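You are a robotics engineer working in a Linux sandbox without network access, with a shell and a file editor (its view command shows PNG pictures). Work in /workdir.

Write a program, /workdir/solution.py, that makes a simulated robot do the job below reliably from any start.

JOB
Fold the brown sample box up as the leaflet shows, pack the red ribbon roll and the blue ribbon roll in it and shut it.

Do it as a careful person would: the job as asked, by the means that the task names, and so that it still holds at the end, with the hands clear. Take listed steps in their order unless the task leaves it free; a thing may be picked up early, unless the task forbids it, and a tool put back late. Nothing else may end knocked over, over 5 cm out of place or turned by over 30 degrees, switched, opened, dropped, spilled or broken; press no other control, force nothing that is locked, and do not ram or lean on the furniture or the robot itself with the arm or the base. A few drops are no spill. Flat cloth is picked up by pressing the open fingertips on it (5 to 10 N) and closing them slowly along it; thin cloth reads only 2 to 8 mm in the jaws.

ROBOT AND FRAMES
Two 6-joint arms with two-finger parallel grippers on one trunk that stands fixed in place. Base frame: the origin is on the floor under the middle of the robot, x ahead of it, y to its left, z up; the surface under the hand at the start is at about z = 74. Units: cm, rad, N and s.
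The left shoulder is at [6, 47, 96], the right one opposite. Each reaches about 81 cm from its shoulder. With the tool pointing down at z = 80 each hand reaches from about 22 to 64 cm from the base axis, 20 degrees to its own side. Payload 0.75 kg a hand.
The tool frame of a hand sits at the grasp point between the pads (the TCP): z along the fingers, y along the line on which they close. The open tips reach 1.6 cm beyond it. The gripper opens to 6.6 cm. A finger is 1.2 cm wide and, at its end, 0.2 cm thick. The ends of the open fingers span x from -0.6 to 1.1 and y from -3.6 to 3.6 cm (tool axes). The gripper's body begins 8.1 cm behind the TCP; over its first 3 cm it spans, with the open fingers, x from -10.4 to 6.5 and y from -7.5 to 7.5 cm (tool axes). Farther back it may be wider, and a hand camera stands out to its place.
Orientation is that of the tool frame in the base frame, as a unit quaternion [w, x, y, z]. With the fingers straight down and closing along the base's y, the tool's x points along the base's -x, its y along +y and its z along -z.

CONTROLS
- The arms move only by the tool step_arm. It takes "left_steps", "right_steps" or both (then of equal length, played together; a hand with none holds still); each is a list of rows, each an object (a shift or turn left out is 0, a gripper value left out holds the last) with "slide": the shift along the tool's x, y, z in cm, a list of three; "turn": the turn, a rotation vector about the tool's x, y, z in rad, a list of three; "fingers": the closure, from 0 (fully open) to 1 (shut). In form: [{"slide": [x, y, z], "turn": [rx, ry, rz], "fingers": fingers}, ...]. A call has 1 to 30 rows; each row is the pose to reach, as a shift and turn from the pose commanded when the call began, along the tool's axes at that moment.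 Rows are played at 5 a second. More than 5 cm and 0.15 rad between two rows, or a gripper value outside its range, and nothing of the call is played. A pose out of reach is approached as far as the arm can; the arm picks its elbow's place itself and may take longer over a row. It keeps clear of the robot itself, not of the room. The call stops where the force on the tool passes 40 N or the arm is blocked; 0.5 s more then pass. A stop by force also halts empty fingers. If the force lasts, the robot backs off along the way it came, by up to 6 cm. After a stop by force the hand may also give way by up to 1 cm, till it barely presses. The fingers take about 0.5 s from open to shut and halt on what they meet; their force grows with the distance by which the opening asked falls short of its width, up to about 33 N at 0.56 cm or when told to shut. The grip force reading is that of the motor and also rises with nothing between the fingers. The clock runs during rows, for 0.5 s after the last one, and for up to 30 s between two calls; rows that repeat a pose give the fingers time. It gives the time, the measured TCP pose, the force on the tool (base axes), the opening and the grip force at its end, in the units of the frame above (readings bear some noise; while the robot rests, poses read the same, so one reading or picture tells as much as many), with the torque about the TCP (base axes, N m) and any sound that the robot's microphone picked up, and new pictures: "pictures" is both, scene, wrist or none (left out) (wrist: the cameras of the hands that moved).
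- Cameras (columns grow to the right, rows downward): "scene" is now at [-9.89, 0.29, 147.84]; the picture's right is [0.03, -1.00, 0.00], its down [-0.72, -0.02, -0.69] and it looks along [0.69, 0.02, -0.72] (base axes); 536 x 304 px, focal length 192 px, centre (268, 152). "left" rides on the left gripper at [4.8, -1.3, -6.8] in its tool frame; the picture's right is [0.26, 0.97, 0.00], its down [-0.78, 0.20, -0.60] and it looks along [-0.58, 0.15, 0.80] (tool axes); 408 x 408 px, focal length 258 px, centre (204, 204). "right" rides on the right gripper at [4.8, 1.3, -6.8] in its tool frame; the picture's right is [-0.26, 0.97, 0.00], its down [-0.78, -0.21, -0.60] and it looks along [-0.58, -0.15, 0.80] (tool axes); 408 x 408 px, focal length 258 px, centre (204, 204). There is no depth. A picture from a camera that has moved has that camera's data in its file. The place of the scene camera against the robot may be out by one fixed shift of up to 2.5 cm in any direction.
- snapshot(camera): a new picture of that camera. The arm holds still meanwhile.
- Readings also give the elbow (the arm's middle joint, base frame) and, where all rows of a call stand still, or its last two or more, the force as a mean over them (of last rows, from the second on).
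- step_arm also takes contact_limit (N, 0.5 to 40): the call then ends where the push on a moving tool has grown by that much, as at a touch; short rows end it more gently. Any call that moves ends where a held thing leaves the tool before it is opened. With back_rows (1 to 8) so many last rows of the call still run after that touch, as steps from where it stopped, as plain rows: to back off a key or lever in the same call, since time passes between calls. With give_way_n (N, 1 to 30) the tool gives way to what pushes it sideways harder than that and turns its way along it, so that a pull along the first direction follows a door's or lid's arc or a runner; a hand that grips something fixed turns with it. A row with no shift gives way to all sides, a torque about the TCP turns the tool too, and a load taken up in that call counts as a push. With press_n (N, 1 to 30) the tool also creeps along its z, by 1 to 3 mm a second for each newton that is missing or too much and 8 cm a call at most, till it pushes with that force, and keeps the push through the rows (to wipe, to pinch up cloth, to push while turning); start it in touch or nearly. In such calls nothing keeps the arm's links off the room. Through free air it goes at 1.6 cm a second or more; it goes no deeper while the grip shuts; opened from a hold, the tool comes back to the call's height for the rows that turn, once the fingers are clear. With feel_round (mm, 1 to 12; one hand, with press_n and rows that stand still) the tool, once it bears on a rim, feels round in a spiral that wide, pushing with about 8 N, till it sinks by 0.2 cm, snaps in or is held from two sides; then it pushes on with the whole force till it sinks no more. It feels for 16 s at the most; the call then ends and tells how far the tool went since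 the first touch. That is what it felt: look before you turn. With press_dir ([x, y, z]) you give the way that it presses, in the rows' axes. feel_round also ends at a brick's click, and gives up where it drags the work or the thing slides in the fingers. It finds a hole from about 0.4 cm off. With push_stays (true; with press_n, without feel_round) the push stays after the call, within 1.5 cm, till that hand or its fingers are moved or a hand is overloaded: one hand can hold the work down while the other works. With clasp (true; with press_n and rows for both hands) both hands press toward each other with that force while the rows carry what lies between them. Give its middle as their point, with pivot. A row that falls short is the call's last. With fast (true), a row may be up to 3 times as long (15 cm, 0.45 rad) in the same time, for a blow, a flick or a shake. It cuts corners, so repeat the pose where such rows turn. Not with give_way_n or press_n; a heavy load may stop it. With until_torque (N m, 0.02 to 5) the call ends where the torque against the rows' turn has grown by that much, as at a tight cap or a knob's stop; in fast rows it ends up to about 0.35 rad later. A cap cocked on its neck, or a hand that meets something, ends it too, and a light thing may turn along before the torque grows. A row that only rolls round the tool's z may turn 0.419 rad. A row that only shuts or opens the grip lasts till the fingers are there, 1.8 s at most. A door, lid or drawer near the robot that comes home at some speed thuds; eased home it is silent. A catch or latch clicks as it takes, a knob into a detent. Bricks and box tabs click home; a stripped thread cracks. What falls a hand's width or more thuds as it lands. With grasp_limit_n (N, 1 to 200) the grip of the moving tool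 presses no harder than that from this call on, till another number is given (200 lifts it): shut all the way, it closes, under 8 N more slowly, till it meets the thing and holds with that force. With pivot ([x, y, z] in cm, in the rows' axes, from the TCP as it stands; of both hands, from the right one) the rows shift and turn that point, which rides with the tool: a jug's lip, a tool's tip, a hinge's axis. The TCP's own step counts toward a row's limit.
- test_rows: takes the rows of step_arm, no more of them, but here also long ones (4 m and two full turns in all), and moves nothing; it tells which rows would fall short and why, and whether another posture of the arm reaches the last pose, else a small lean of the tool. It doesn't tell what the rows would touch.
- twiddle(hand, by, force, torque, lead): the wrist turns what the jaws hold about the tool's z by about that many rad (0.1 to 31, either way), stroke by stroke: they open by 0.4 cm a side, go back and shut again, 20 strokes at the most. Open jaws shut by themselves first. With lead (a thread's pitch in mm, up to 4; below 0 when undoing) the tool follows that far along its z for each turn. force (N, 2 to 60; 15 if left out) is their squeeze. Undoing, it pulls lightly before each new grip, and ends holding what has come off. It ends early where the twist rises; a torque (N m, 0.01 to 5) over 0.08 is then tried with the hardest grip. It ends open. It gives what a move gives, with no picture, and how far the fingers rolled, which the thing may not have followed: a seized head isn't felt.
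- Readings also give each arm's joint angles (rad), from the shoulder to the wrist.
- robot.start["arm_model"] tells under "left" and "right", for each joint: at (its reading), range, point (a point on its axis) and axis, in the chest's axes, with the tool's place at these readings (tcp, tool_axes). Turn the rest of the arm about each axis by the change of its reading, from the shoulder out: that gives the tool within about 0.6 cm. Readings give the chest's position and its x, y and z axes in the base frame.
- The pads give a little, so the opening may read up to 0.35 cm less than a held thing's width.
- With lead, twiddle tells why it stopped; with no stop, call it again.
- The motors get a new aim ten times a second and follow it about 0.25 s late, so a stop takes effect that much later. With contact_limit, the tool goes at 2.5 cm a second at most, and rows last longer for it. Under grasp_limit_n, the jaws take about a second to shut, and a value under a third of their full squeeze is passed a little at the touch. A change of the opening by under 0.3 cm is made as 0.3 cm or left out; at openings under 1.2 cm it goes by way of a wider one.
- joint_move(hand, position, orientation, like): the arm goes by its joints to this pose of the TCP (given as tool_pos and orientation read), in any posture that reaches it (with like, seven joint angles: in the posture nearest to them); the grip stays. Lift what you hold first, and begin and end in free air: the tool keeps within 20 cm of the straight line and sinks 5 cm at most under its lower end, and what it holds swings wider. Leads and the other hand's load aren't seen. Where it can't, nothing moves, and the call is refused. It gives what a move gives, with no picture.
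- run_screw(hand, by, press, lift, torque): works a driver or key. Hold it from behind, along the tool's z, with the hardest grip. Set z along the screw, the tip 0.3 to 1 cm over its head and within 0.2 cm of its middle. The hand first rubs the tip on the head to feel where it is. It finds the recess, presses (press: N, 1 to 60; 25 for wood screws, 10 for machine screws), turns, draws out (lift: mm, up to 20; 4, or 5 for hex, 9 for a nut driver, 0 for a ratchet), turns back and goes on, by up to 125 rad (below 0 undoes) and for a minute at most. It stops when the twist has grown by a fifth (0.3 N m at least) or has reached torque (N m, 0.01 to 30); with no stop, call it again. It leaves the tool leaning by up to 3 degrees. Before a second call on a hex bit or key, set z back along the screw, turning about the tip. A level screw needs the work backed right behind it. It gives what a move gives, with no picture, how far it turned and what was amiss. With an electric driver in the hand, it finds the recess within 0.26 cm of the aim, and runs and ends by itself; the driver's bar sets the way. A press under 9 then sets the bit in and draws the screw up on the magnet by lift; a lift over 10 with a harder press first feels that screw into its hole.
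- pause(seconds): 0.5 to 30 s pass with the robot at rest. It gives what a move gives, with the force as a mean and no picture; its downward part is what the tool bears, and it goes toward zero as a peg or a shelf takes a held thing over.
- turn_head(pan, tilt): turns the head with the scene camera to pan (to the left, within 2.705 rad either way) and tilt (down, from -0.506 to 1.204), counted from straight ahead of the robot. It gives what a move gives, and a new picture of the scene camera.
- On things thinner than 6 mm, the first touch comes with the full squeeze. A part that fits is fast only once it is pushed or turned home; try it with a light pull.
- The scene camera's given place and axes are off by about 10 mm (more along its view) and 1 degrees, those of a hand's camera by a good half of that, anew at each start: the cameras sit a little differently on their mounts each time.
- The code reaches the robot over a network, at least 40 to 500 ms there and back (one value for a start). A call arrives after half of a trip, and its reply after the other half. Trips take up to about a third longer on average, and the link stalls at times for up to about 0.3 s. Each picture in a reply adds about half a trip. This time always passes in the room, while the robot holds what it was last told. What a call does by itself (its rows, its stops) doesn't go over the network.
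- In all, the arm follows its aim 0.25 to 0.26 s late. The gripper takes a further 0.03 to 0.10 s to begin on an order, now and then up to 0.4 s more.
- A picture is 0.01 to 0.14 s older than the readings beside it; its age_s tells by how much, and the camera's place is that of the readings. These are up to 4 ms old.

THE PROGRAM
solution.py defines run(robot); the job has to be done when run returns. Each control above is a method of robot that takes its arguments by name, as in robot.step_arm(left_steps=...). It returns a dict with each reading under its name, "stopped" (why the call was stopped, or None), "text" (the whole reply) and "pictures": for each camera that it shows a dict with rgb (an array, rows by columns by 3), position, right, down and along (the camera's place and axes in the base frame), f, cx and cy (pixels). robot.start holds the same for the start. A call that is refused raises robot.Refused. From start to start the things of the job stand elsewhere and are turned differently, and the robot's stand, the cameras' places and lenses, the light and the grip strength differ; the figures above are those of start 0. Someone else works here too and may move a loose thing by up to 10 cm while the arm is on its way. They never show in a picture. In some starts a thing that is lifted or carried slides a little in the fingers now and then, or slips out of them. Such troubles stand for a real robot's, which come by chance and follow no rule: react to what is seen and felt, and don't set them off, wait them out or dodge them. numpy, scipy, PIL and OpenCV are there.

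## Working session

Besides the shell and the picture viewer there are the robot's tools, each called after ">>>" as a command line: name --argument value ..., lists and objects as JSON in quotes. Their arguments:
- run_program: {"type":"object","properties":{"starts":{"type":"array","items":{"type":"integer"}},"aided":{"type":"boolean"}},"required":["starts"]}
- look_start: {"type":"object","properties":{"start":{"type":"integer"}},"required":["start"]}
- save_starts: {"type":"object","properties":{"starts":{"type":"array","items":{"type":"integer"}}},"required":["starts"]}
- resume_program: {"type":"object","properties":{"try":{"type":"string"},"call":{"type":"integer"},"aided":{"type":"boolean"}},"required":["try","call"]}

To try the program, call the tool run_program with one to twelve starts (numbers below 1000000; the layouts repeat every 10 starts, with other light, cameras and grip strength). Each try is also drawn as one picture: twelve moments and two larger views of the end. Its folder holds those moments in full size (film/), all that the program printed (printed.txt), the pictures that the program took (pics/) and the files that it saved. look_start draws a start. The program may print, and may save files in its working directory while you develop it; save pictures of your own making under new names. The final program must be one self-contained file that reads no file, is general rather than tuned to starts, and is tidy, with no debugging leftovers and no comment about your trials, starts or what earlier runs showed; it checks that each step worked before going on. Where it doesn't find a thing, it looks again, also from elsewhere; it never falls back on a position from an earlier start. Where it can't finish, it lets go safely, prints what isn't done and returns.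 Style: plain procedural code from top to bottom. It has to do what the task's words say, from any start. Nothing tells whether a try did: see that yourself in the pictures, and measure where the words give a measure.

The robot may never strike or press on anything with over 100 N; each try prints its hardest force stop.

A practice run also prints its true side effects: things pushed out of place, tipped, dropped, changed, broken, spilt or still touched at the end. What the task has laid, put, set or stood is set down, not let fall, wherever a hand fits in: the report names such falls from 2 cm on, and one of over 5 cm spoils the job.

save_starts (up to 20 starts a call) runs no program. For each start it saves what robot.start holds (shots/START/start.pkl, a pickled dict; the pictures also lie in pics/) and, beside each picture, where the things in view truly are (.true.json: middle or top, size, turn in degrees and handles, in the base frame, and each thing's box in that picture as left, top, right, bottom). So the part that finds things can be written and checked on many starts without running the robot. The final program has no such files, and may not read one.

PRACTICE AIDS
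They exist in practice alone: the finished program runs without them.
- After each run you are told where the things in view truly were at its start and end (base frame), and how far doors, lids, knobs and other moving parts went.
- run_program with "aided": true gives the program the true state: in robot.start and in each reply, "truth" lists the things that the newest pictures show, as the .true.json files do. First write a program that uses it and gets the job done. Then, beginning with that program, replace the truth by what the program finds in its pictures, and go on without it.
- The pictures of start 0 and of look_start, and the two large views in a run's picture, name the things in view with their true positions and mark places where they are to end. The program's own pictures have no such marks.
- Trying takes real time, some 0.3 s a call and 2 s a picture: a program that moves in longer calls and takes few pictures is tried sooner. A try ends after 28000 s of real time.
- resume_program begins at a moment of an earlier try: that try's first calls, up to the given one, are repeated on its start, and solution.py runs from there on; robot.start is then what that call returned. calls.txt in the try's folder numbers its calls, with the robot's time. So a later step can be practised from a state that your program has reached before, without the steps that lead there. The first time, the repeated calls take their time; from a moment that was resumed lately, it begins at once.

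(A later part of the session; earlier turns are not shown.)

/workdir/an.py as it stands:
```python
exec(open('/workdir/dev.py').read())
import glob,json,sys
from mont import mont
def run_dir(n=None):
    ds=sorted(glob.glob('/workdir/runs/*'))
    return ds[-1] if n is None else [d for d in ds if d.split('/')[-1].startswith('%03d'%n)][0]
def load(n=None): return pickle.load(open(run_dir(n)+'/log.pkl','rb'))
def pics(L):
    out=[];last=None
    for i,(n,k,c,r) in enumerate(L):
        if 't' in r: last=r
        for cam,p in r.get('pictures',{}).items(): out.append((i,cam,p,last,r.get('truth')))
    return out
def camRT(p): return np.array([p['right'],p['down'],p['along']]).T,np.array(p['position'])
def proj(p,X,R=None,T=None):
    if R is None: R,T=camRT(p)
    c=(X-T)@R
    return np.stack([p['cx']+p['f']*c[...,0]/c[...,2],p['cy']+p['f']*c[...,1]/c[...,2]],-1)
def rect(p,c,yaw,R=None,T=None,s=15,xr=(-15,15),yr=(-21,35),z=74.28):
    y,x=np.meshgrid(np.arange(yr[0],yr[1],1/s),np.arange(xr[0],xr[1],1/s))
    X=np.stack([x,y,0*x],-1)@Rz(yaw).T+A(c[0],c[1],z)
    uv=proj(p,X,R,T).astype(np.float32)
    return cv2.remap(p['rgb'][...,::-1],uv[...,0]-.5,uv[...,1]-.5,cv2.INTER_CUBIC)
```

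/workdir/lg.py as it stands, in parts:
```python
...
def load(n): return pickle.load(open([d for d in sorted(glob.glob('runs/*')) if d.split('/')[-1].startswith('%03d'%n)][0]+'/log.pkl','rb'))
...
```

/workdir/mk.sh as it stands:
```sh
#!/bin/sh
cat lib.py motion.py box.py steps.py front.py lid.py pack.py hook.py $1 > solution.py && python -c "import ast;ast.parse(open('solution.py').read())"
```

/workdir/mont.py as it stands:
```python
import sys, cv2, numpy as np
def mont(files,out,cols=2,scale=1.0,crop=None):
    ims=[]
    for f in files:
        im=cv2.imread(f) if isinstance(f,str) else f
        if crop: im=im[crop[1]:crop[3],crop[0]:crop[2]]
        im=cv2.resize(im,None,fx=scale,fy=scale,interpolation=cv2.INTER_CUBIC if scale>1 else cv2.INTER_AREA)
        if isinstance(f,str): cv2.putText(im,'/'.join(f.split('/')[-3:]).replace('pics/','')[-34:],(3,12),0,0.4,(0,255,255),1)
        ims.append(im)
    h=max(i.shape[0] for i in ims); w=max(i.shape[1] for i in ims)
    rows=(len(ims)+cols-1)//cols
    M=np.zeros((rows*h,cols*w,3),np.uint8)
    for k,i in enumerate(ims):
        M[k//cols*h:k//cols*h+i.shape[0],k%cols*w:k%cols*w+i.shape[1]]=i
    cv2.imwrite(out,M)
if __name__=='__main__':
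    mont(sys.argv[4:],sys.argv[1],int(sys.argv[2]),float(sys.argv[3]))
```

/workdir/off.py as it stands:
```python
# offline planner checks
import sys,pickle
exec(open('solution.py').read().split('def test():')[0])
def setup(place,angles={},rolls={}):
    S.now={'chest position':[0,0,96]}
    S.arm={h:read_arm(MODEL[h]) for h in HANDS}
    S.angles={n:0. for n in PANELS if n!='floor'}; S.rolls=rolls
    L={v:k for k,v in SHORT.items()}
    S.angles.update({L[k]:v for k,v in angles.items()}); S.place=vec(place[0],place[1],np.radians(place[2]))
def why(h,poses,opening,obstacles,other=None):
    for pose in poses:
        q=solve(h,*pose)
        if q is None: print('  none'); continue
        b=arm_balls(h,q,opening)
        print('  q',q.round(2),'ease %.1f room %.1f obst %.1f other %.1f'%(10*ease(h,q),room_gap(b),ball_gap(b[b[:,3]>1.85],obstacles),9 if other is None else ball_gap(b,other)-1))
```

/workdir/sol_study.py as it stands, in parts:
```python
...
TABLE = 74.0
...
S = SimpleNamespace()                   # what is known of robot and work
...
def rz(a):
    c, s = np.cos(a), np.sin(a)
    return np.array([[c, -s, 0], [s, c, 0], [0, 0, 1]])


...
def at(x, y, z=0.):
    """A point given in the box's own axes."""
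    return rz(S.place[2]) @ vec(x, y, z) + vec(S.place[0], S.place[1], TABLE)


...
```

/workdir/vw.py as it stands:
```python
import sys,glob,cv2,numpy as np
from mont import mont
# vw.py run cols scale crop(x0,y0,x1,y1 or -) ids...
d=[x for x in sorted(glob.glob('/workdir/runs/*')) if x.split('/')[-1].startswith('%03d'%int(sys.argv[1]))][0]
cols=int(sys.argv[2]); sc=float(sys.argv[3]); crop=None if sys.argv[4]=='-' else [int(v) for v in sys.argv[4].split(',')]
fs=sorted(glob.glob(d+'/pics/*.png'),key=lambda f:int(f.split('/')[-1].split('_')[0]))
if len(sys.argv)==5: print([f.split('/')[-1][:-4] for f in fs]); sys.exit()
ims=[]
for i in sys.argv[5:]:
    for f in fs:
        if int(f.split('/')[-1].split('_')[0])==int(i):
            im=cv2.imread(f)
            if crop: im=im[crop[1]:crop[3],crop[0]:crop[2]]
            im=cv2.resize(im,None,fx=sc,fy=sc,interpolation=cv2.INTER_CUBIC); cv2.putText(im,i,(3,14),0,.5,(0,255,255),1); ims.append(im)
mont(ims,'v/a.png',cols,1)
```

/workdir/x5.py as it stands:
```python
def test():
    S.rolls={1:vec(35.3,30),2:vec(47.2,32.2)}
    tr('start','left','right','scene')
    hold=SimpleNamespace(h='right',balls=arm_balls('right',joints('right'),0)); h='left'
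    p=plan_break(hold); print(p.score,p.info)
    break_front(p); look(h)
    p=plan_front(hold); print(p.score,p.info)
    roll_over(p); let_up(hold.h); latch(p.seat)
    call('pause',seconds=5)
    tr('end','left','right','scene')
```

```bash
cd /workdir && ./mk.sh x5.py && echo ok; sed -n '/^def test/,$p' runs/046_start1/solution.py; echo ----;  sed -n '/^def test/,$p' runs/041_start1/solution.py; echo; cat top3.py; python -c "
import json;print(open('shots/1/pics/000_scene.true.json').read()[:3000])"
```

```text
ok
def test():
    view=vec(.58,.15,-.8); tip=vec(39,7,86)
    park('right')
    RL=frame(-UP,vec(0,1,0))
    cam=tip-19*view+vec(0,-3,0)
    goto('left',cam-RL@vec(4.8,-1.3,-6.8)+RL@TIP,RL)
    z=unit(vec(0,1,0)-view*view[1])
    for y,g in ((view,0),(np.cross(view,z),3)):
        best=max((frame(z,s*y) for s in (1,-1)),key=lambda R:ease('right',solve('right',tip,R)))
        print(ease('right',solve('right',tip,best)),best)
        goto('right',tip-8*z,best); follow('right',[(tip,best)],gaps=g,hold=3)
        call('snapshot',camera='left')
        follow('right',[(tip-10*z,best)])
----
def test():
    S.angles.update({'left side':81,'right side':89,'right front ear':-25,'right back ear':-25,'inner wall':32})
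    S.rolls={1:vec(35.3,30),2:vec(47.2,32.2)}
    tr('start','right','scene')
    look(carry(vec(38,-2,np.pi)))
    p=plan_end(1); hold=p.hold; h=OTHER[hold.h]
    print('%.1f'%p.score,hold.h,hold.info)
    park(h); hold_down(hold); look(hold.h)
    q=plan_side(hold,-1,1,149); print(q.info); push_along(q,1,4,ALL); look(h)
    for side in SIDES:
        q=plan_ear(hold,side,1); print(q.info); push_along(q,4,2,ALL); look(h)
    park(h); let_up(hold.h)
    p=plan_end(-1); hold=p.hold; h=OTHER[hold.h]
    print('%.1f'%p.score,hold.h,hold.info)
    park(h); hold_down(hold); look(hold.h)
    for side in SIDES:
        q=plan_ear(hold,side,-1); print(q.info); push_along(q,4,2,ALL); look(h)
    for side in SIDES:
        q=plan_side(hold,side,-1,93); print(q.info); push_along(q,0,2,ALL); look(h)
    if min(S.angles['left front ear'],S.angles['right front ear'])<60: return
    fold_front(plan_front(hold))
    let_up(hold.h); look(h)

import pickle,cv2,json,glob,numpy as np
from mont import mont
ims=[]
for s in range(10):
    st=pickle.load(open(f'shots/{s}/start.pkl','rb')); p=st['pictures']['scene']
    T=json.load(open(glob.glob(f'shots/{s}/**/*scene.true.json',recursive=True)[0]))
    T=T if isinstance(T,list) else T.get('things',T)
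    print(s,st['chest position'],np.round(p['position'],1),round(p['f']),st.get('head pan, tilt'),[(t['name'][:12],t.get('centre')) for t in T if not t['name'].startswith('brown sample box ')])
    im=cv2.resize(p['rgb'][40:230,90:450,::-1],None,fx=1.15,fy=1.15,interpolation=cv2.INTER_CUBIC); cv2.putText(im,str(s),(3,14),0,.5,(0,255,255),1); ims.append(im)
mont(ims,'v/a.png',3,1)
{"time_s": 0.0, "things": [{"name": "brown sample box", "centre": [45.9, 3.9, 74.1], "size": [15.3, 16.3, 0.3], "yaw": -178.0, "tilt": 0, "foot_top_z": [74.0, 74.3], "box": [254, 139, 290, 164]}, {"name": "ribbon roll", "centre": [35.3, 30.0, 74.9], "size": [5.6, 5.6, 1.9], "yaw": -91.0, "tilt": 0, "foot_top_z": [74.0, 75.9], "box": [205, 160, 219, 173]}, {"name": "brown sample box inside", "top": [45.9, 3.8, 74.3], "size": [12.6, 12.6], "yaw": -178.0}, {"name": "ribbon roll", "centre": [47.2, 32.2, 74.9], "size": [5.6, 5.6, 1.9], "yaw": -73.0, "tilt": 0, "foot_top_z": [74.0, 75.9], "box": [207, 140, 219, 151]}, {"name": "brown sample box right front ear", "centre": [35.4, 14.3, 74.1], "handles": [[35.7, 16.5, 74.1]], "moves": "turns", "axis": [1.0, 0.04, 0.0], "pivot": [35.4, 11.3, 74.1], "now": -0.0, "shut_open": [90.0, 0.0], "box": [240, 165, 254, 173]}, {"name": "brown sample box inner wall", "centre": [45.3, 20.1, 74.1], "handles": [[45.2, 21.7, 74.1]], "moves": "turns", "axis": [1.0, 0.04, 0.0], "pivot": [45.4, 17.7, 74.1], "now": 0.0, "shut_open": [90.0, 0.0], "box": [231, 139, 244, 164]}, {"name": "brown sample box wall top", "centre": [45.4, 17.3, 74.1], "moves": "turns", "axis": [1.0, 0.04, 0.0], "pivot": [45.4, 17.0, 74.1], "now": -0.0, "shut_open": [90.0, 0.0], "box": [241, 139, 246, 164]}, {"name": "brown sample box front wall", "centre": [45.5, 14.6, 74.1], "moves": "turns", "axis":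 [1.0, 0.04, 0.0], "pivot": [45.6, 12.1, 74.1], "now": -0.0, "shut_open": [90.0, 0.0], "box": [243, 138, 256, 165]}, {"name": "brown sample box lid flap", "centre": [47.2, -26.4, 74.1], "handles": [[47.3, -27.7, 74.1]], "moves": "turns", "axis": [-1.0, -0.04, 0.0], "pivot": [47.1, -24.4, 74.1], "now": 0.0, "shut_open": [90.0, 0.0], "box": [330, 140, 344, 163]}, {"name": "brown sample box right side", "centre": [35.8, 3.5, 74.1], "moves": "turns", "axis": [-0.04, 1.0, 0.0], "pivot": [38.3, 3.6, 74.1], "now": -0.0, "shut_open": [90.0, 0.0], "box": [254, 164, 291, 174]}, {"name": "brown sample box left front ear", "centre": [55.6, 15.1, 74.1], "handles": [[54.5, 17.3, 74.1]], "moves": "turns", "axis": [1.0, 0.04, 0.0], "pivot": [55.8, 12.2, 74.1], "now": -0.0, "shut_open": [90.0, 0.0], "box": [244, 132, 257, 139]}, {"name": "loom cam", "centre": [45.8, -99.5, 74.6], "size": [7.0, 4.6, 1.2], "yaw": 25.0, "tilt": 0, "foot_top_z": [74.0, 75.2], "box": [496, 151, 517, 165]}]}
```

>>> resume_program --try "047_start1" --call 478 --aided true

```text
start 1: the program ran to its end; ended at 876 s after 93 calls; force stops 0; side effects: none; picture: runs/066_start1/film.png
truly, at the start (base frame, cm): brown sample box middle [45.9, 3.9, 74.1], turned -178.0 degrees; ribbon roll middle [35.3, 30.0, 74.9], turned -91.0 degrees; brown sample box inside top [45.9, 3.8, 74.3], turned -178.0 degrees; ribbon roll middle [47.2, 32.2, 74.9], turned -73.0 degrees; brown sample box right front ear middle [35.4, 14.3, 74.1], turned to -0.0 degrees (shut 90.0, open 0.0); brown sample box inner wall middle [45.3, 20.1, 74.1], turned to 0.0 degrees (shut 90.0, open 0.0); brown sample box wall top middle [45.4, 17.3, 74.1], turned to -0.0 degrees (shut 90.0, open 0.0); brown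 sample box front wall middle [45.5, 14.6, 74.1], turned to -0.0 degrees (shut 90.0, open 0.0); brown sample box lid flap middle [47.2, -26.4, 74.1], turned to 0.0 degrees (shut 90.0, open 0.0); brown sample box right side middle [35.8, 3.5, 74.1], turned to -0.0 degrees (shut 90.0, open 0.0); brown sample box left front ear middle [55.6, 15.1, 74.1], turned to -0.0 degrees (shut 90.0, open 0.0); loom cam middle [45.8, -99.5, 74.6], turned 25.0 degrees
truly, at the end (base frame, cm): brown sample box middle [38.9, -3.2, 74.2], turned -174.0 degrees; ribbon roll middle [35.3, 30.0, 74.9], turned -91.0 degrees; brown sample box inside top [38.9, -3.4, 74.3], turned -174.0 degrees; ribbon roll middle [47.2, 32.2, 74.9], turned -73.0 degrees; brown sample box wall top middle [38.1, 4.6, 79.0], turned to 92.6 degrees (shut 90.0, open 0.0); brown sample box front wall middle [38.0, 4.9, 76.6], turned to 89.4 degrees (shut 90.0, open 0.0); brown sample box inner wall middle [38.1, 4.2, 76.6], turned to 86.6 degrees (shut 90.0, open 0.0); brown sample box left side middle [46.5, -2.4, 76.6], turned to 89.8 degrees (shut 90.0, open 0.0); brown sample box right side middle [31.3, -4.0, 76.6], turned to 89.8 degrees (shut 90.0, open 0.0); brown sample box left back ear middle [44.7, -10.9, 76.6], turned to 80.9 degrees (shut 90.0, open 0.0); brown sample box back wall middle [40.0, -13.8, 74.2], turned to -0.0 degrees (shut 90.0, open 0.0); brown sample box lid middle [41.1, -23.8, 74.1], turned to 0.0 degrees (shut 90.0, open 0.0); brown sample box left lid wing middle [50.2, -23.2, 74.2], turned to 0.1 degrees (shut 90.0, open 0.0); box leaflet middle [75.4, 0.4, 87.3], turned -85.0 degrees; brown sample box right lid wing middle [32.1, -25.1, 74.2], turned to 0.1 degrees (shut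 90.0, open 0.0); brown sample box lid flap middle [42.1, -33.4, 74.2], turned to 0.0 degrees (shut 90.0, open 0.0)
truly, parts that move: brown sample box right front ear turns from 90 (shut) to 0 (open) degrees: -0 at the start, -0 to 105.5 on the way, 89.6 at the end; brown sample box inner wall turns from 90 (shut) to 0 (open) degrees: 0 at the start, 0 to 121.2 on the way, 86.6 at the end; brown sample box wall top turns from 90 (shut) to 0 (open) degrees: -0 at the start, -3 to 94.3 on the way, 92.6 at the end; brown sample box front wall turns from 90 (shut) to 0 (open) degrees: -0 at the start, -0 to 92.3 on the way, 89.4 at the end; brown sample box lid flap turns from 90 (shut) to 0 (open) degrees: 0 at the start, 0 to 0 on the way, 0 at the end; brown sample box right side turns from 90 (shut) to 0 (open) degrees: -0 at the start, -0 to 89.8 on the way, 89.8 at the end; brown sample box left front ear turns from 90 (shut) to 0 (open) degrees: -0 at the start, -0 to 104.3 on the way, 89.8 at the end; brown sample box back wall turns from 90 (shut) to 0 (open) degrees: 0.3 at the start, -1.4 to 0.6 on the way, -0 at the end
start 3 box [38.7, -2.4, 74.1] -179.0 0 LS=84 RS=90 RBE=82 IW=32 |
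1.5 (0, -1)
9 [ -0.1 -14.8   3.9] g0.2 [-1.  2. -8.] t 0 FW=17 WT=4 IW=35 LS=84 RS=89
13 [  0.1 -13.6   5.9] g0.2 [ -1.   1. -10.] t 0 FW=39 WT=1 IW=25 LS=84 RS=86
17 [  0.2 -11.5   7.5] g0.2 [ 6. -9. -3.] t 0 FW=62 WT=-2 IW=17 LS=83 RS=84
20 [ 0.1 -9.1  8.1] g0.2 [  7. -10.  -2.] t 0 FW=84 WT=-3 IW=3 LS=82 RS=84
  look 25 [38.6 -2.2] -178 LS=82 RS=84 LFE=82 RFE=80 FW=42 WT=1 IW=24
1.4242859418723397 (-10, -1, 1.5, np.float64(1.4), (3, 28, -4, 0, 67, 180))
STOP 40 step_arm stopped in row 2 (left hand): the held thing left the tool; the commanded pose is now the measured one
42 [-0.2 -7.7  2.3] g1.4 [-4.  5.  0.] t 0 FW=90 WT=52 IW=121 LS=88 RS=88
STOP 44 step_arm stopped in row 4 (left hand): the held thing left the tool; the commanded pose is now the measured one
STOP 56 step_arm stopped in row 5 (left hand): the held thing left the tool; the commanded pose is now the measured one
59 [-4.3 -9.   5.9] g0.0 [-0.  0.  2.] t 0 FW=88 WT=81 IW=81 LS=89 RS=89
67 [ 2.4 -7.2  3.3] g0.9 [-1.  2.  2.] t 1 FW=90 WT=69 IW=109 LS=89 RS=89
SOUND 71 heard: click, click
76 [-4.3 -8.5  5.8] g0.0 [ 0. -1. 29.] t 2 FW=90 WT=81 IW=100 LS=89 RS=89
81 [ 2.5 -7.1  3.3] g3.0 [ 2. -3.  1.] t 0 FW=90 WT=94 IW=86 LS=90 RS=90
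88 [ 2.5 -7.2  3.2] g3.0 [ 1. -2.  0.] t 0 FW=89 WT=93 IW=87 LS=90 RS=90
end 93 box [38.9, -3.2, 74.2] -174.0 0 LS=90 RS=90 LBE=81 FW=89 WT=93 IW=87 | LFE RFE RBE
```

```bash
cd /workdir; python vw.py 66 1 1 -; python vw.py 47 1 1 -; cat cal.py; cat ba.py; cat fing.py
```

```text
['532_scene', '533_left', '534_right', '535_scene', '540_left', '541_scene', '544_left', '545_scene', '548_left', '549_scene', '551_left', '552_scene', '556_left', '557_scene', '573_left', '574_scene', '589_right', '590_scene', '591_left', '597_left', '598_scene', '599_right', '606_right', '607_scene', '608_left', '611_left', '612_scene', '613_right', '618_left', '619_scene', '620_right', '623_left', '624_right', '625_scene']
['402_scene', '403_right', '404_scene', '408_right', '409_scene', '411_right', '412_scene', '414_right', '415_scene', '417_right', '418_scene', '420_right', '421_scene', '423_right', '424_scene', '426_right', '427_scene', '429_right', '430_scene', '431_right', '432_scene', '438_right', '439_scene', '450_right', '451_scene', '457_right', '458_scene', '470_right', '471_scene', '482_left', '483_scene', '489_left', '490_scene', '501_left', '502_scene', '508_left', '509_scene', '514_left', '515_scene', '519_left', '520_scene', '527_left', '528_scene', '532_left', '533_scene', '546_left', '547_scene', '550_left', '551_scene', '553_left', '554_scene', '556_left', '557_scene', '561_left', '562_scene', '566_left', '567_scene', '571_left', '572_scene', '576_left', '577_scene', '579_left', '580_scene', '582_left', '583_scene', '589_left', '590_scene']
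exec(open('/workdir/ba.py').read().split("if __name__")[0])
L=load(5); P=[p for p in pics(L) if p[0]>0]; q=pickle.load(open('tpl.pkl','rb'))
B=Rz(-178);c=A(45.9,3.9,74)
F=[fitpose(p[2],B.T@camRT(p[2])[0],B.T@(camRT(p[2])[1]-c),q,.5) for p in P]
X,D=pts(q)
for h in ('left','right'):
    m=L[0][3]['arm_model'][h]; ks=[k for k in range(20) if P[k][1]==h]
    dat=[]
    for k in ks:
        r=P[k][3]; qq=joints(r,h); p,R,_,_=fk(m,qq); p0,R0=A(*r[h+'_tool_pos']),q2R(r[h+'_orientation']); Rc,Tc=camRT(P[k][2])
        cm=L[P[k][0]][2][h]; qc,e=ik(m,qq,*cm)
        print(k,'fkerr',p-p0,np.degrees(lg(R@R0.T)),'cam',R0.T@(Tc-p0),'q',qq,'g',grav(m,qq),'q-qc',np.degrees(qq-qc))
        dat.append((qq,grav(m,qq),R.T@Rc,R.T@(Tc-p),qq-qc))
    for mode in range(4):
        def res(z):
            out=[]
            for k,(qq,g,Rc,Tc,dq) in zip(ks,dat):
                p,R,_,_=fk(m,qq+z[:6]+(mode>0)*z[12:18]*g+(mode>1)*z[18:24]*np.tanh(g/.1)+(mode>2)*z[24:30]*np.tanh(dq/.002)); Rr=B.T@R@rv(z[6:9])@Rc; Tt=B.T@(p+R@(Tc+z[9:12])-c)
                _,_,ok,mm,n,face=F[k][:6]; Xo=X.copy(); Xo[face,2]=0
                out.append(((proj(P[k][2],Xo[ok],Rr,Tt)-mm[ok])*n[ok]).sum(1))
            return np.concatenate(out+[z[:9]/.01,z[9:12]/.2,z[12:]/.005])
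        o=least_squares(res,np.zeros(30),loss='soft_l1',f_scale=.5,x_scale='jac'); z=o.x
        print(h,mode,'med',np.median(np.abs(o.fun)).round(2),'p90',np.percentile(np.abs(o.fun),90).round(2),'off',np.degrees(z[:6]),'cam',np.degrees(z[6:9]),z[9:12],np.degrees(z[12:]))
exec(open('/workdir/an.py').read())
from scipy.optimize import least_squares
from scipy.ndimage import map_coordinates
par0=dict(sx=12.6,ex=12.4,ec=11.5,ecx=11.4,ey=13.5,ein=7.9,fx=7.7,ix0=7.3,ix1=7.0,iy=18.4,ty=18.7,t0=2.5,t1=5.9,s0=2.4,s1=6.0,sy0=7.15,sy1=7.65,wx=11.3,w0=18.2,w1=26.3,w2=27.7,fl0=6.8,fl1=5.6,fy=32.3,
 a1=13.8,a2=14.6,a3=15.9,fey=13.5,fex=12.4,fec=11.5,fecx=11.4)
def segs(q):
    # directed so that card lies on the left for x>0
    g=type('o',(),q)
    pl=[[(0,-g.iy),(g.t0,-g.iy)],[(g.t0+.2,-g.ty),(g.t1-.2,-g.ty)],[(g.t1+.1,-g.iy),(g.ix1,-g.iy),(g.ix0,-13.9)],
        [(8.1,-g.fey),(g.fecx,-g.fey),(g.fex,-g.fec),(g.fex,-8.1)],[(g.sx,-7.6),(g.sx,7.6)],[(g.ex,8.1),(g.ex,g.ec),(g.ecx,g.ey),(8.8,g.ey)],
        [(8.2,g.a1),(9.,g.a2),(10,g.a3),(g.wx,g.w0),(g.wx,g.w1),(7.3,g.w2)],[(g.fl0,28.3),(g.fl1,g.fy),(0,g.fy)],
        [(g.s0,-g.sy0),(g.s1,-g.sy0),(g.s1,-g.sy1),(g.s0,-g.sy1),(g.s0,-g.sy0)]]
    out=[]
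    for l in pl:
        for a,b in zip(l,l[1:]):
            out.append((a,b)); out.append(((-b[0],b[1]),(-a[0],a[1])))
    return np.array(out,float)
S0=segs(par0); idx=[];tt=[]
for i,(a,b) in enumerate(S0):
    L=np.linalg.norm(b-a); n=max(1,int(L/.4))
    for k in range(n): idx.append(i); tt.append((k+.5)/n)
idx=np.array(idx);tt=np.array(tt)[:,None]
TOP=.27
def pts(q):
    Sg=segs(q); a,b=Sg[idx,0],Sg[idx,1]; d=b-a; d/=np.linalg.norm(d,axis=1)[:,None]
    return np.c_[a+(b-a)*tt,np.full(len(a),TOP)],np.c_[d,0*d[:,0]]
def measure(p,R,T,X,D,rng):
    im=p['rgb'].astype(float); br=im.sum(2); ch=(im[...,0]-im[...,2])/(br+30)
    nout=np.c_[D[:,1],-D[:,0],0*D[:,0]]
    X=X.copy(); face=((T-X)*nout).sum(1)>0; X[face,2]=0
    u=proj(p,X,R,T); u2=proj(p,X+nout*.05,R,T); t=proj(p,X+D*.05,R,T)-u; t/=np.linalg.norm(t,axis=1)[:,None]
    n=np.c_[t[:,1],-t[:,0]]; n*=np.sign(((u2-u)*n).sum(1))[:,None]
    s=np.arange(-rng-2,rng+2.1,.5); uv=u[:,None]+n[:,None]*s[None,:,None]-.5
    c=map_coordinates(ch,[uv[...,1],uv[...,0]],order=1,cval=np.nan); b=map_coordinates(br,[uv[...,1],uv[...,0]],order=1,cval=np.nan)
    th=.085
    cr=(c[:,:-1]>th)&(c[:,1:]<=th); cr[:,:4]=0;cr[:,-4:]=0
    cr[:,:-4]&=(b[:,5:]>220)
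    dist=np.where(cr,np.abs(s[:-1]),99); k=dist.argmin(1); r=np.arange(len(k)); ok=(dist[r,k]<99)&(((X-T)@R)[:,2]>3)
    off=s[k]+.5*(c[r,k]-th)/(c[r,k]-c[r,k+1]+1e-9)
    return ok,u+n*off[:,None],n,face
def fitpose(p,R,T,q,prior=1.):
    X,D=pts(q); R0,T0=R,T
    for rng in (30,20,12,8,5,3,3):
        ok,m,n,face=measure(p,R,T,X,D,rng); Xo=X.copy(); Xo[face,2]=0
        if ok.sum()<10: return None
        def res(z): 
            Rr=rv(z[:3])@R0; e=((proj(p,Xo[ok],Rr,T0+z[3:])-m[ok])*n[ok]).sum(1)
            return np.r_[e,z[:3]/.04*prior,z[3:]/.7*prior]
        o=least_squares(res,np.r_[lg(R@R0.T),T-T0].round(9),loss='soft_l1' if rng>8 else 'cauchy',f_scale=max(.5,rng/8)); R,T=rv(o.x[:3])@R0,T0+o.x[3:]
    cov=np.linalg.inv(o.jac.T@o.jac)
    return R,T,ok,m,n,face,np.median(np.abs(o.fun[:-6])),np.sqrt(np.diag(cov))
if __name__=='__main__':
    P=[p for p in pics(load(5)) if p[0]>0]
    B=Rz(-178);c=A(45.9,3.9,74)
    q=dict(par0); names=list(q)
    cams={k:(B.T@camRT(P[k][2])[0],B.T@(camRT(P[k][2])[1]-c)) for k in range(len(P))}
    for it in range(3):
        F={}
        for k in cams:
            o=fitpose(P[k][2],*cams[k],q,.5)
            if o and o[2].sum()>45: F[k]=o
        ks=list(F)
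        def res(z):
            qq=dict(zip(names,z[:len(names)])); X,D=pts(qq); out=[(z[:len(names)]-[par0[n] for n in names])*2,[(qq['sx']-12.6)*300]]
            for j,k in enumerate(ks):
                R,T,ok,m,n,face=F[k][:6]; d=z[len(names)+6*j:][:6]; Xo=X.copy(); Xo[face,2]=0
                out.append(((proj(P[k][2],Xo[ok],rv(d[:3])@R,T+d[3:])-m[ok])*n[ok]).sum(1)); out.append(d*np.r_[10,10,10,1,1,1])
            return np.concatenate(out)
        o=least_squares(res,np.r_[[q[n] for n in names],np.zeros(6*len(ks))],loss='cauchy',f_scale=.5,max_nfev=25,x_scale="jac"); q=dict(zip(names,o.x))
    print({n:round(float(v),2) for n,v in q.items()})
    pickle.dump(q,open('tpl.pkl','wb'))
    for k in F:
        R,T=F[k][:2]; R=B@R; T=B@T+c; R0,T0=camRT(P[k][2]); p0,Rt=A(*P[k][3][P[k][1]+'_tool_pos']),q2R(P[k][3][P[k][1]+'_orientation'])
        dR=R@R0.T
        print(k,P[k][1],F[k][2].sum(),round(F[k][6],2),'rot',np.degrees(lg(dR)),'tool',np.degrees(Rt.T@lg(dR)),'dTCP',T+dR@(p0-T0)-p0,'sd',F[k][7][3:].max().round(2))
exec(open('/workdir/an.py').read())
from scipy.optimize import least_squares
from scipy.ndimage import map_coordinates
def nominal(h):
    s=1 if h=='left' else -1
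    R=np.array([[.26*s,.97,0],[-.78,.2*s,-.6],[-.58,.15*s,.8]]).T; U,_,V=np.linalg.svd(R); return U@V,A(4.8,-1.3*s,-6.8)
# model: xa(+x corner), xb, ya (outer offset of upper line), up dir(dx,dy), low dir(dx,dy), tip dz
def fpts(m,gap):
    X=[];D=[]
    for s in(-1,1):
        a=A(m[0],s*(gap/2+m[2]),1.6); a0=A(m[0],s*gap/2,1.6); b=A(m[1],s*gap/2,1.6+m[7]); u=A(m[3],s*m[4],-1); l=A(m[5],s*m[6],-1)
        for t in np.linspace(.2,2.4,10): X.append(a+u*t); D.append(u*s)
        for t in np.linspace(.25,.75,5): X.append(a0+(b-a0)*t); D.append(-(b-a0)*s)
        for t in np.linspace(.2,4,12): X.append(b+l*t); D.append(-l*s)
    return np.array(X),np.array(D)
def meas(p,R,T,X,D,rng):
    im=p['rgb'].astype(float).sum(2)
    u=proj(p,X,R,T); t=proj(p,X+D*.02,R,T)-u; t/=np.linalg.norm(t,axis=1)[:,None]; n=np.c_[t[:,1],-t[:,0]]
    s=np.arange(-rng-3,rng+3.1,.5); uv=u[:,None]+n[:,None]*s[None,:,None]-.5
    b=map_coordinates(im,[uv[...,1],uv[...,0]],order=1,cval=np.nan)
    g=np.nan_to_num((b[:,6:]-b[:,:-6])*(b[:,:-6]<200),nan=0); g=g*(1-.3*np.abs(s[3:-3])/rng)
    k=g.argmax(1); r=np.arange(len(k)); w=np.clip(np.nan_to_num(np.diff(b,axis=1))[r[:,None],k[:,None]+np.arange(6)],0,None)+1e-6
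    off=(w*(s[k[:,None]+np.arange(6)]+.25)).sum(1)/w.sum(1)
    return g[r,k]>100,u+n*off[:,None],n
def fitm(p,h,m,gap,z0=None,rngs=(40,25,15,8,4,3)):
    R0,T0=nominal(h); X,D=fpts(m,gap); z=np.zeros(6) if z0 is None else z0
    for rng in rngs:
        ok,mm,n=meas(p,rv(z[:3])@R0,T0+z[3:],X,D,rng)
        f=lambda z:np.r_[((proj(p,X[ok],rv(z[:3])@R0,T0+z[3:])-mm[ok])*n[ok]).sum(1),z[:3]/.02*.3,z[3:]/.5*.3]
        o=least_squares(f,z.round(8),loss='cauchy',f_scale=max(.5,rng/5),x_scale='jac'); z=o.x
    return z,ok,mm,n,np.median(np.abs(o.fun[:-6]))
if __name__=='__main__':
    m=A(.55,-.55,.1,.35,.3,-.1,.03,0)
    data=[]
    P=[p for p in pics(load(7)) if p[0]>0]
    for k in (0,1,2,6,7,8): data.append((P[k][2],P[k][1],[6.6,4.95,3.3][k%6],k//6))
    gi=2
    for s in range(2,20):
        st=pickle.load(open(f'shots/{s}/start.pkl','rb'))
        for h in('left','right'): data.append((st['pictures'][h],h,6.6,gi)); gi+=1
    for it in range(4):
        F=[fitm(p,h,m,g) for p,h,g,_ in data]
        use=[i for i in range(len(F)) if F[i][1].sum()>40 and F[i][4]<max(.4,3/(1+3*it))]
        Z=np.zeros((gi,6))
        for i in use[::-1]: Z[data[i][3]]=F[i][0]
        def res(v):
            mm_=v[:8]; Z=v[8:].reshape(-1,6); out=[(Z/A(.015,.015,.015,.4,.4,.4)*.2).ravel()]
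            for i in use:
                p,h,g,j=data[i]; R0,T0=nominal(h); X,_=fpts(mm_,g); _,ok,mm,n,_=F[i]
                out.append(((proj(p,X[ok],rv(Z[j,:3])@R0,T0+Z[j,3:])-mm[ok])*n[ok]).sum(1))
            return np.concatenate(out)
        o=least_squares(res,np.r_[m,Z.ravel()],loss='soft_l1',f_scale=.4,x_scale='jac',max_nfev=12); m=o.x[:8]; Z=o.x[8:].reshape(-1,6)
        print(len(use),m.round(3).tolist(),np.median(np.abs(o.fun)))
    for i in use[:16]: j=data[i][3]; print(i,data[i][1],F[i][1].sum(),round(F[i][4],2),np.degrees(Z[j,:3]),Z[j,3:],'single',np.degrees(F[i][0][:3]),F[i][0][3:])
    print(Z[[data[i][3] for i in use]].std(0))
```

```bash
cd /workdir && python vw.py 66 3 1 - 533 534 556 623 624 573 && cp v/a.png v/b.png && python vw.py 66 2 3 160,90,400,220 532 557 574 625
```

```text
(no output)
```

View /workdir/v/b.png

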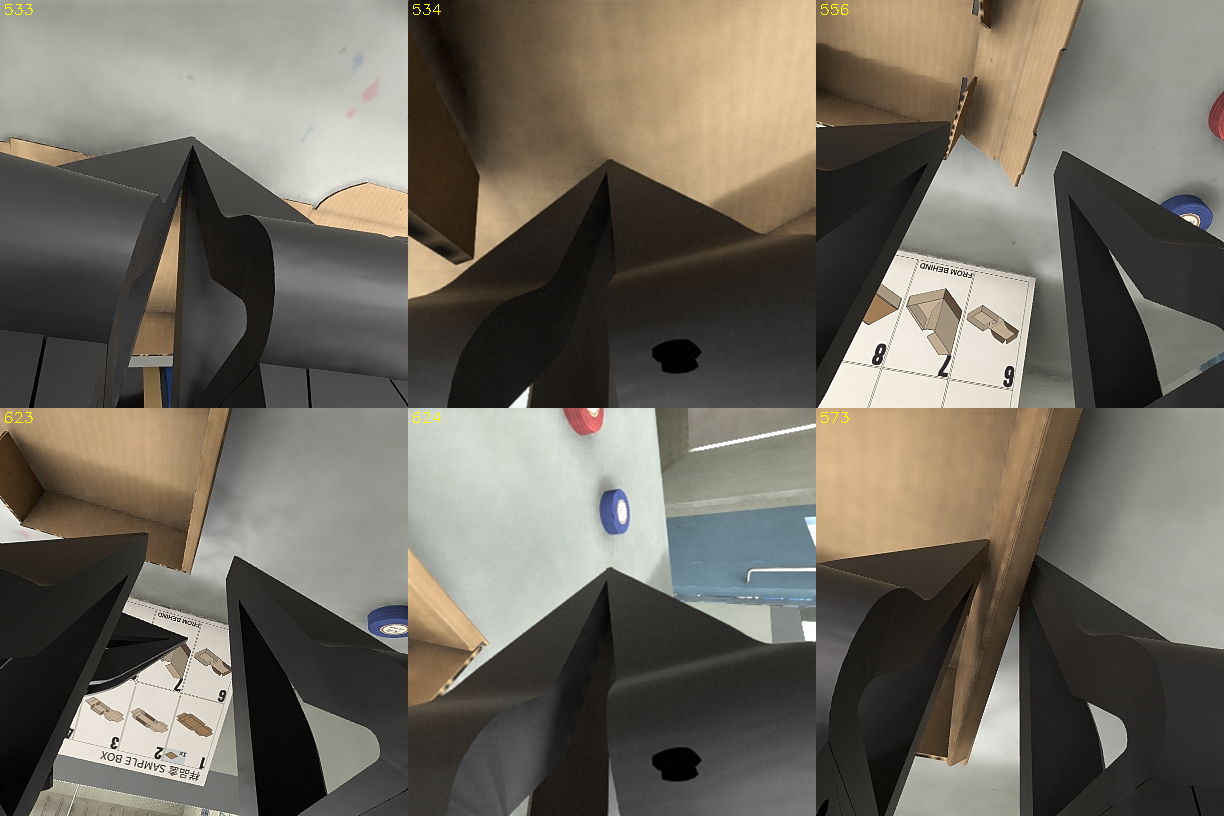

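View /workdir/v/a.png

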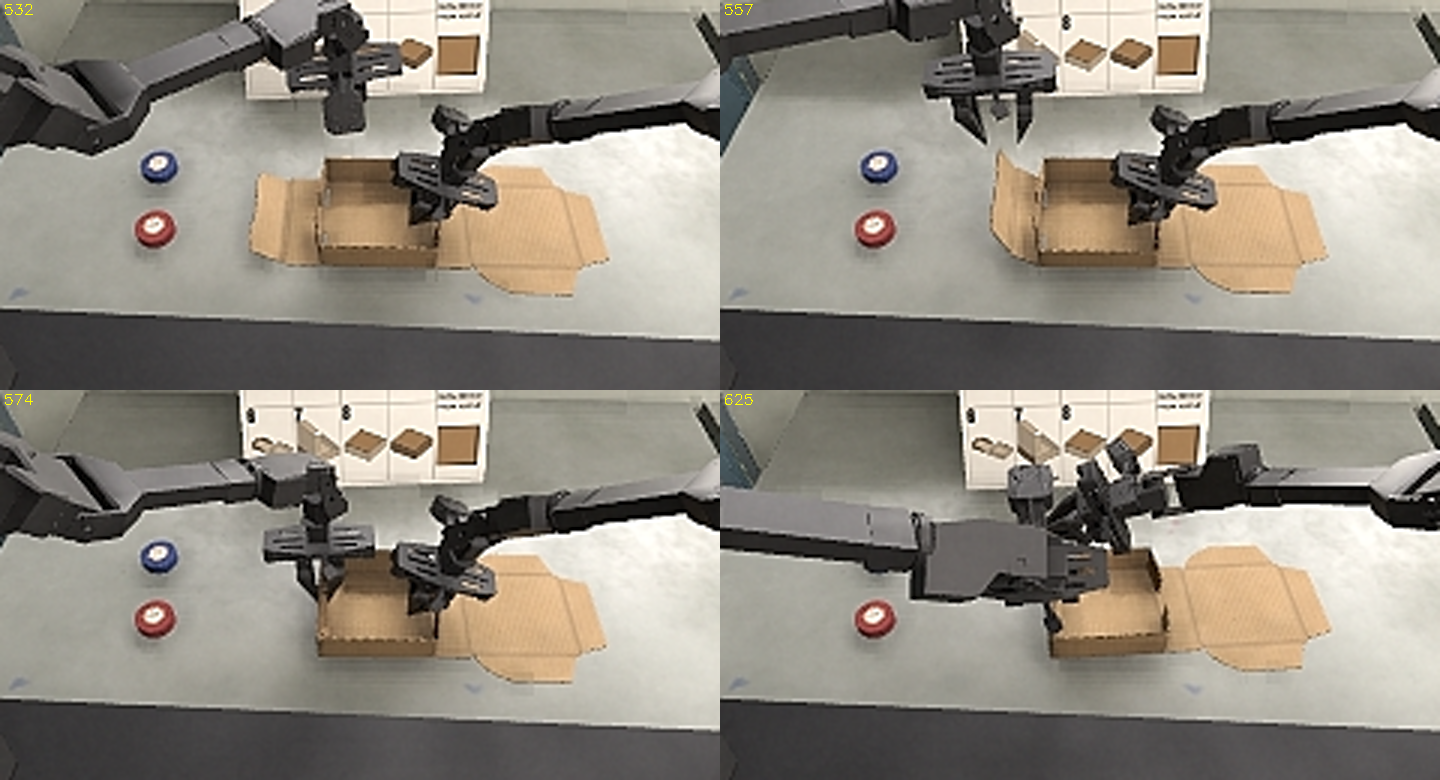

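```bash
cd /workdir && cat > cs.py <<'E'
from off import *
import json,glob
from mont import mont
ims=[]
for s in range(20):
    st=pickle.load(open(f'shots/{s}/start.pkl','rb'))
    T=[t for f in glob.glob(f'shots/{s}/pics/*.true.json') for t in json.load(open(f))['things']]
    b=[t for t in T if t['name']=='brown sample box'][0]
    setup((*b['centre'][:2],b['yaw']))
    out=[]
    for cam in ('scene','left','right'):
        p=st['pictures'][cam]; im=p['rgb'].astype(float)
        R=np.array([p['right'],p['down'],p['along']]).T
        v,u=np.mgrid[:im.shape[0],:im.shape[1]]+.5
        d=np.dstack([(u-p['cx'])/p['f'],(v-p['cy'])/p['f'],0*u+1])@R.T
        k=(TABLE-p['position'][2])/d[...,2]; X=(p['position']+d*k[...,None]-at(0,0))@rz(S.place[2])
        br=im.max(2)>95
        card=(abs(X[...,0])<5)&(X[...,1]>-13)&(X[...,1]<27)&br&(k>0)
        tab=(abs(X[...,0])<20)&(X[...,1]>-28)&(X[...,1]<40)&((abs(X[...,0])>15)|(X[...,1]<-22)|(X[...,1]>36))&br&(k>0)
        f=lambda m:'%3d %5.2f %5.2f'%(np.median(im[m][:,1]),np.median(np.log(im[m][:,0]/(im[m][:,2]+1e-3))),np.median(np.log(im[m][:,1]/(im[m][:,2]+1e-3)))) if m.sum()>100 else '      -        '
        out.append(f(card)+' / '+f(tab))
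        if cam=='scene':
            c=(at(0,7)-p['position'])@R; c=(c[:2]/c[2]*p['f']+(p['cx'],p['cy'])).astype(int)
            ims.append(cv2.resize(p['rgb'][max(c[1]-60,0):,max(c[0]-100,0):][:110,:200,::-1],None,fx=1.6,fy=1.6,interpolation=cv2.INTER_CUBIC))
    print('%2d'%s,' | '.join(out))
mont(ims,'v/a.png',4,1)
E
python cs.py 2>&1 | tail -22
```

```text
 0 142  0.45  0.30 / 148  0.02  0.06 | 143  0.45  0.30 / 143  0.04  0.08 | 133  0.47  0.31 / 138  0.03  0.08
 1 178  0.47  0.28 / 180  0.07  0.06 | 159  0.42  0.25 / 155  0.04  0.05 |       -         /       -        
 2 146  0.56  0.33 / 145  0.14  0.09 | 122  0.60  0.33 / 122  0.17  0.11 | 118  0.47  0.29 / 123  0.05  0.05
 3 119  0.57  0.35 / 119  0.13  0.10 | 115  0.60  0.37 / 120  0.17  0.15 | 113  0.65  0.41 / 138  0.20  0.15
 4 139  0.48  0.31 / 141  0.05  0.06 | 121  0.51  0.31 / 127  0.08  0.08 | 112  0.52  0.31 / 120  0.09  0.08
 5 137  0.58  0.36 / 140  0.15  0.12 | 120  0.53  0.33 / 134  0.11  0.09 | 139  0.54  0.34 / 147  0.13  0.11
 6 171  0.40  0.23 / 150  0.01  0.02 | 172  0.44  0.24 / 173  0.05  0.03 | 153  0.41  0.24 / 122  0.03  0.03
 7 146  0.56  0.35 / 142  0.14  0.11 |       -         / 123  0.18  0.13 | 132  0.57  0.35 / 126  0.15  0.12
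 8 143  0.61  0.37 / 149  0.18  0.13 |       -         / 147  0.17  0.13 |       -         /       -        
 9 144  0.53  0.32 / 167  0.09  0.06 |       -         / 132  0.12  0.09 | 118  0.56  0.33 / 111  0.13  0.10
10 128  0.75  0.44 / 147  0.30  0.18 |       -         /       -         | 127  0.67  0.41 / 131  0.24  0.17
11 149  0.52  0.32 / 148  0.11  0.09 |  99  0.74  0.39 / 105  0.31  0.15 | 124  0.52  0.32 / 119  0.10  0.09
12 141  0.58  0.37 / 142  0.16  0.13 | 126  0.52  0.34 / 132  0.10  0.12 | 127  0.58  0.37 / 128  0.17  0.14
13 141  0.65  0.39 / 143  0.22  0.14 |       -         / 151  0.20  0.14 |       -         /       -        
14 137  0.57  0.34 / 135  0.15  0.10 |       -         / 129  0.20  0.12 | 114  0.58  0.34 / 127  0.14  0.10
15 145  0.53  0.32 / 143  0.10  0.08 | 136  0.52  0.33 / 145  0.10  0.10 | 110  0.63  0.37 / 118  0.20  0.13
16 138  0.69  0.42 / 138  0.27  0.18 | 158  0.63  0.39 / 167  0.22  0.16 |  93  0.73  0.43 / 106  0.28  0.18
17 126  0.50  0.32 / 124  0.07  0.08 |       -         / 131  0.08  0.08 | 128  0.57  0.35 / 122  0.15  0.12
18 162  0.50  0.31 / 168  0.08  0.06 | 162  0.45  0.28 / 166  0.04  0.05 |       -         /       -        
19 147  0.49  0.33 / 143  0.06  0.09 | 150  0.49  0.31 / 151  0.08  0.08 | 137  0.51  0.31 / 128  0.09  0.08
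```

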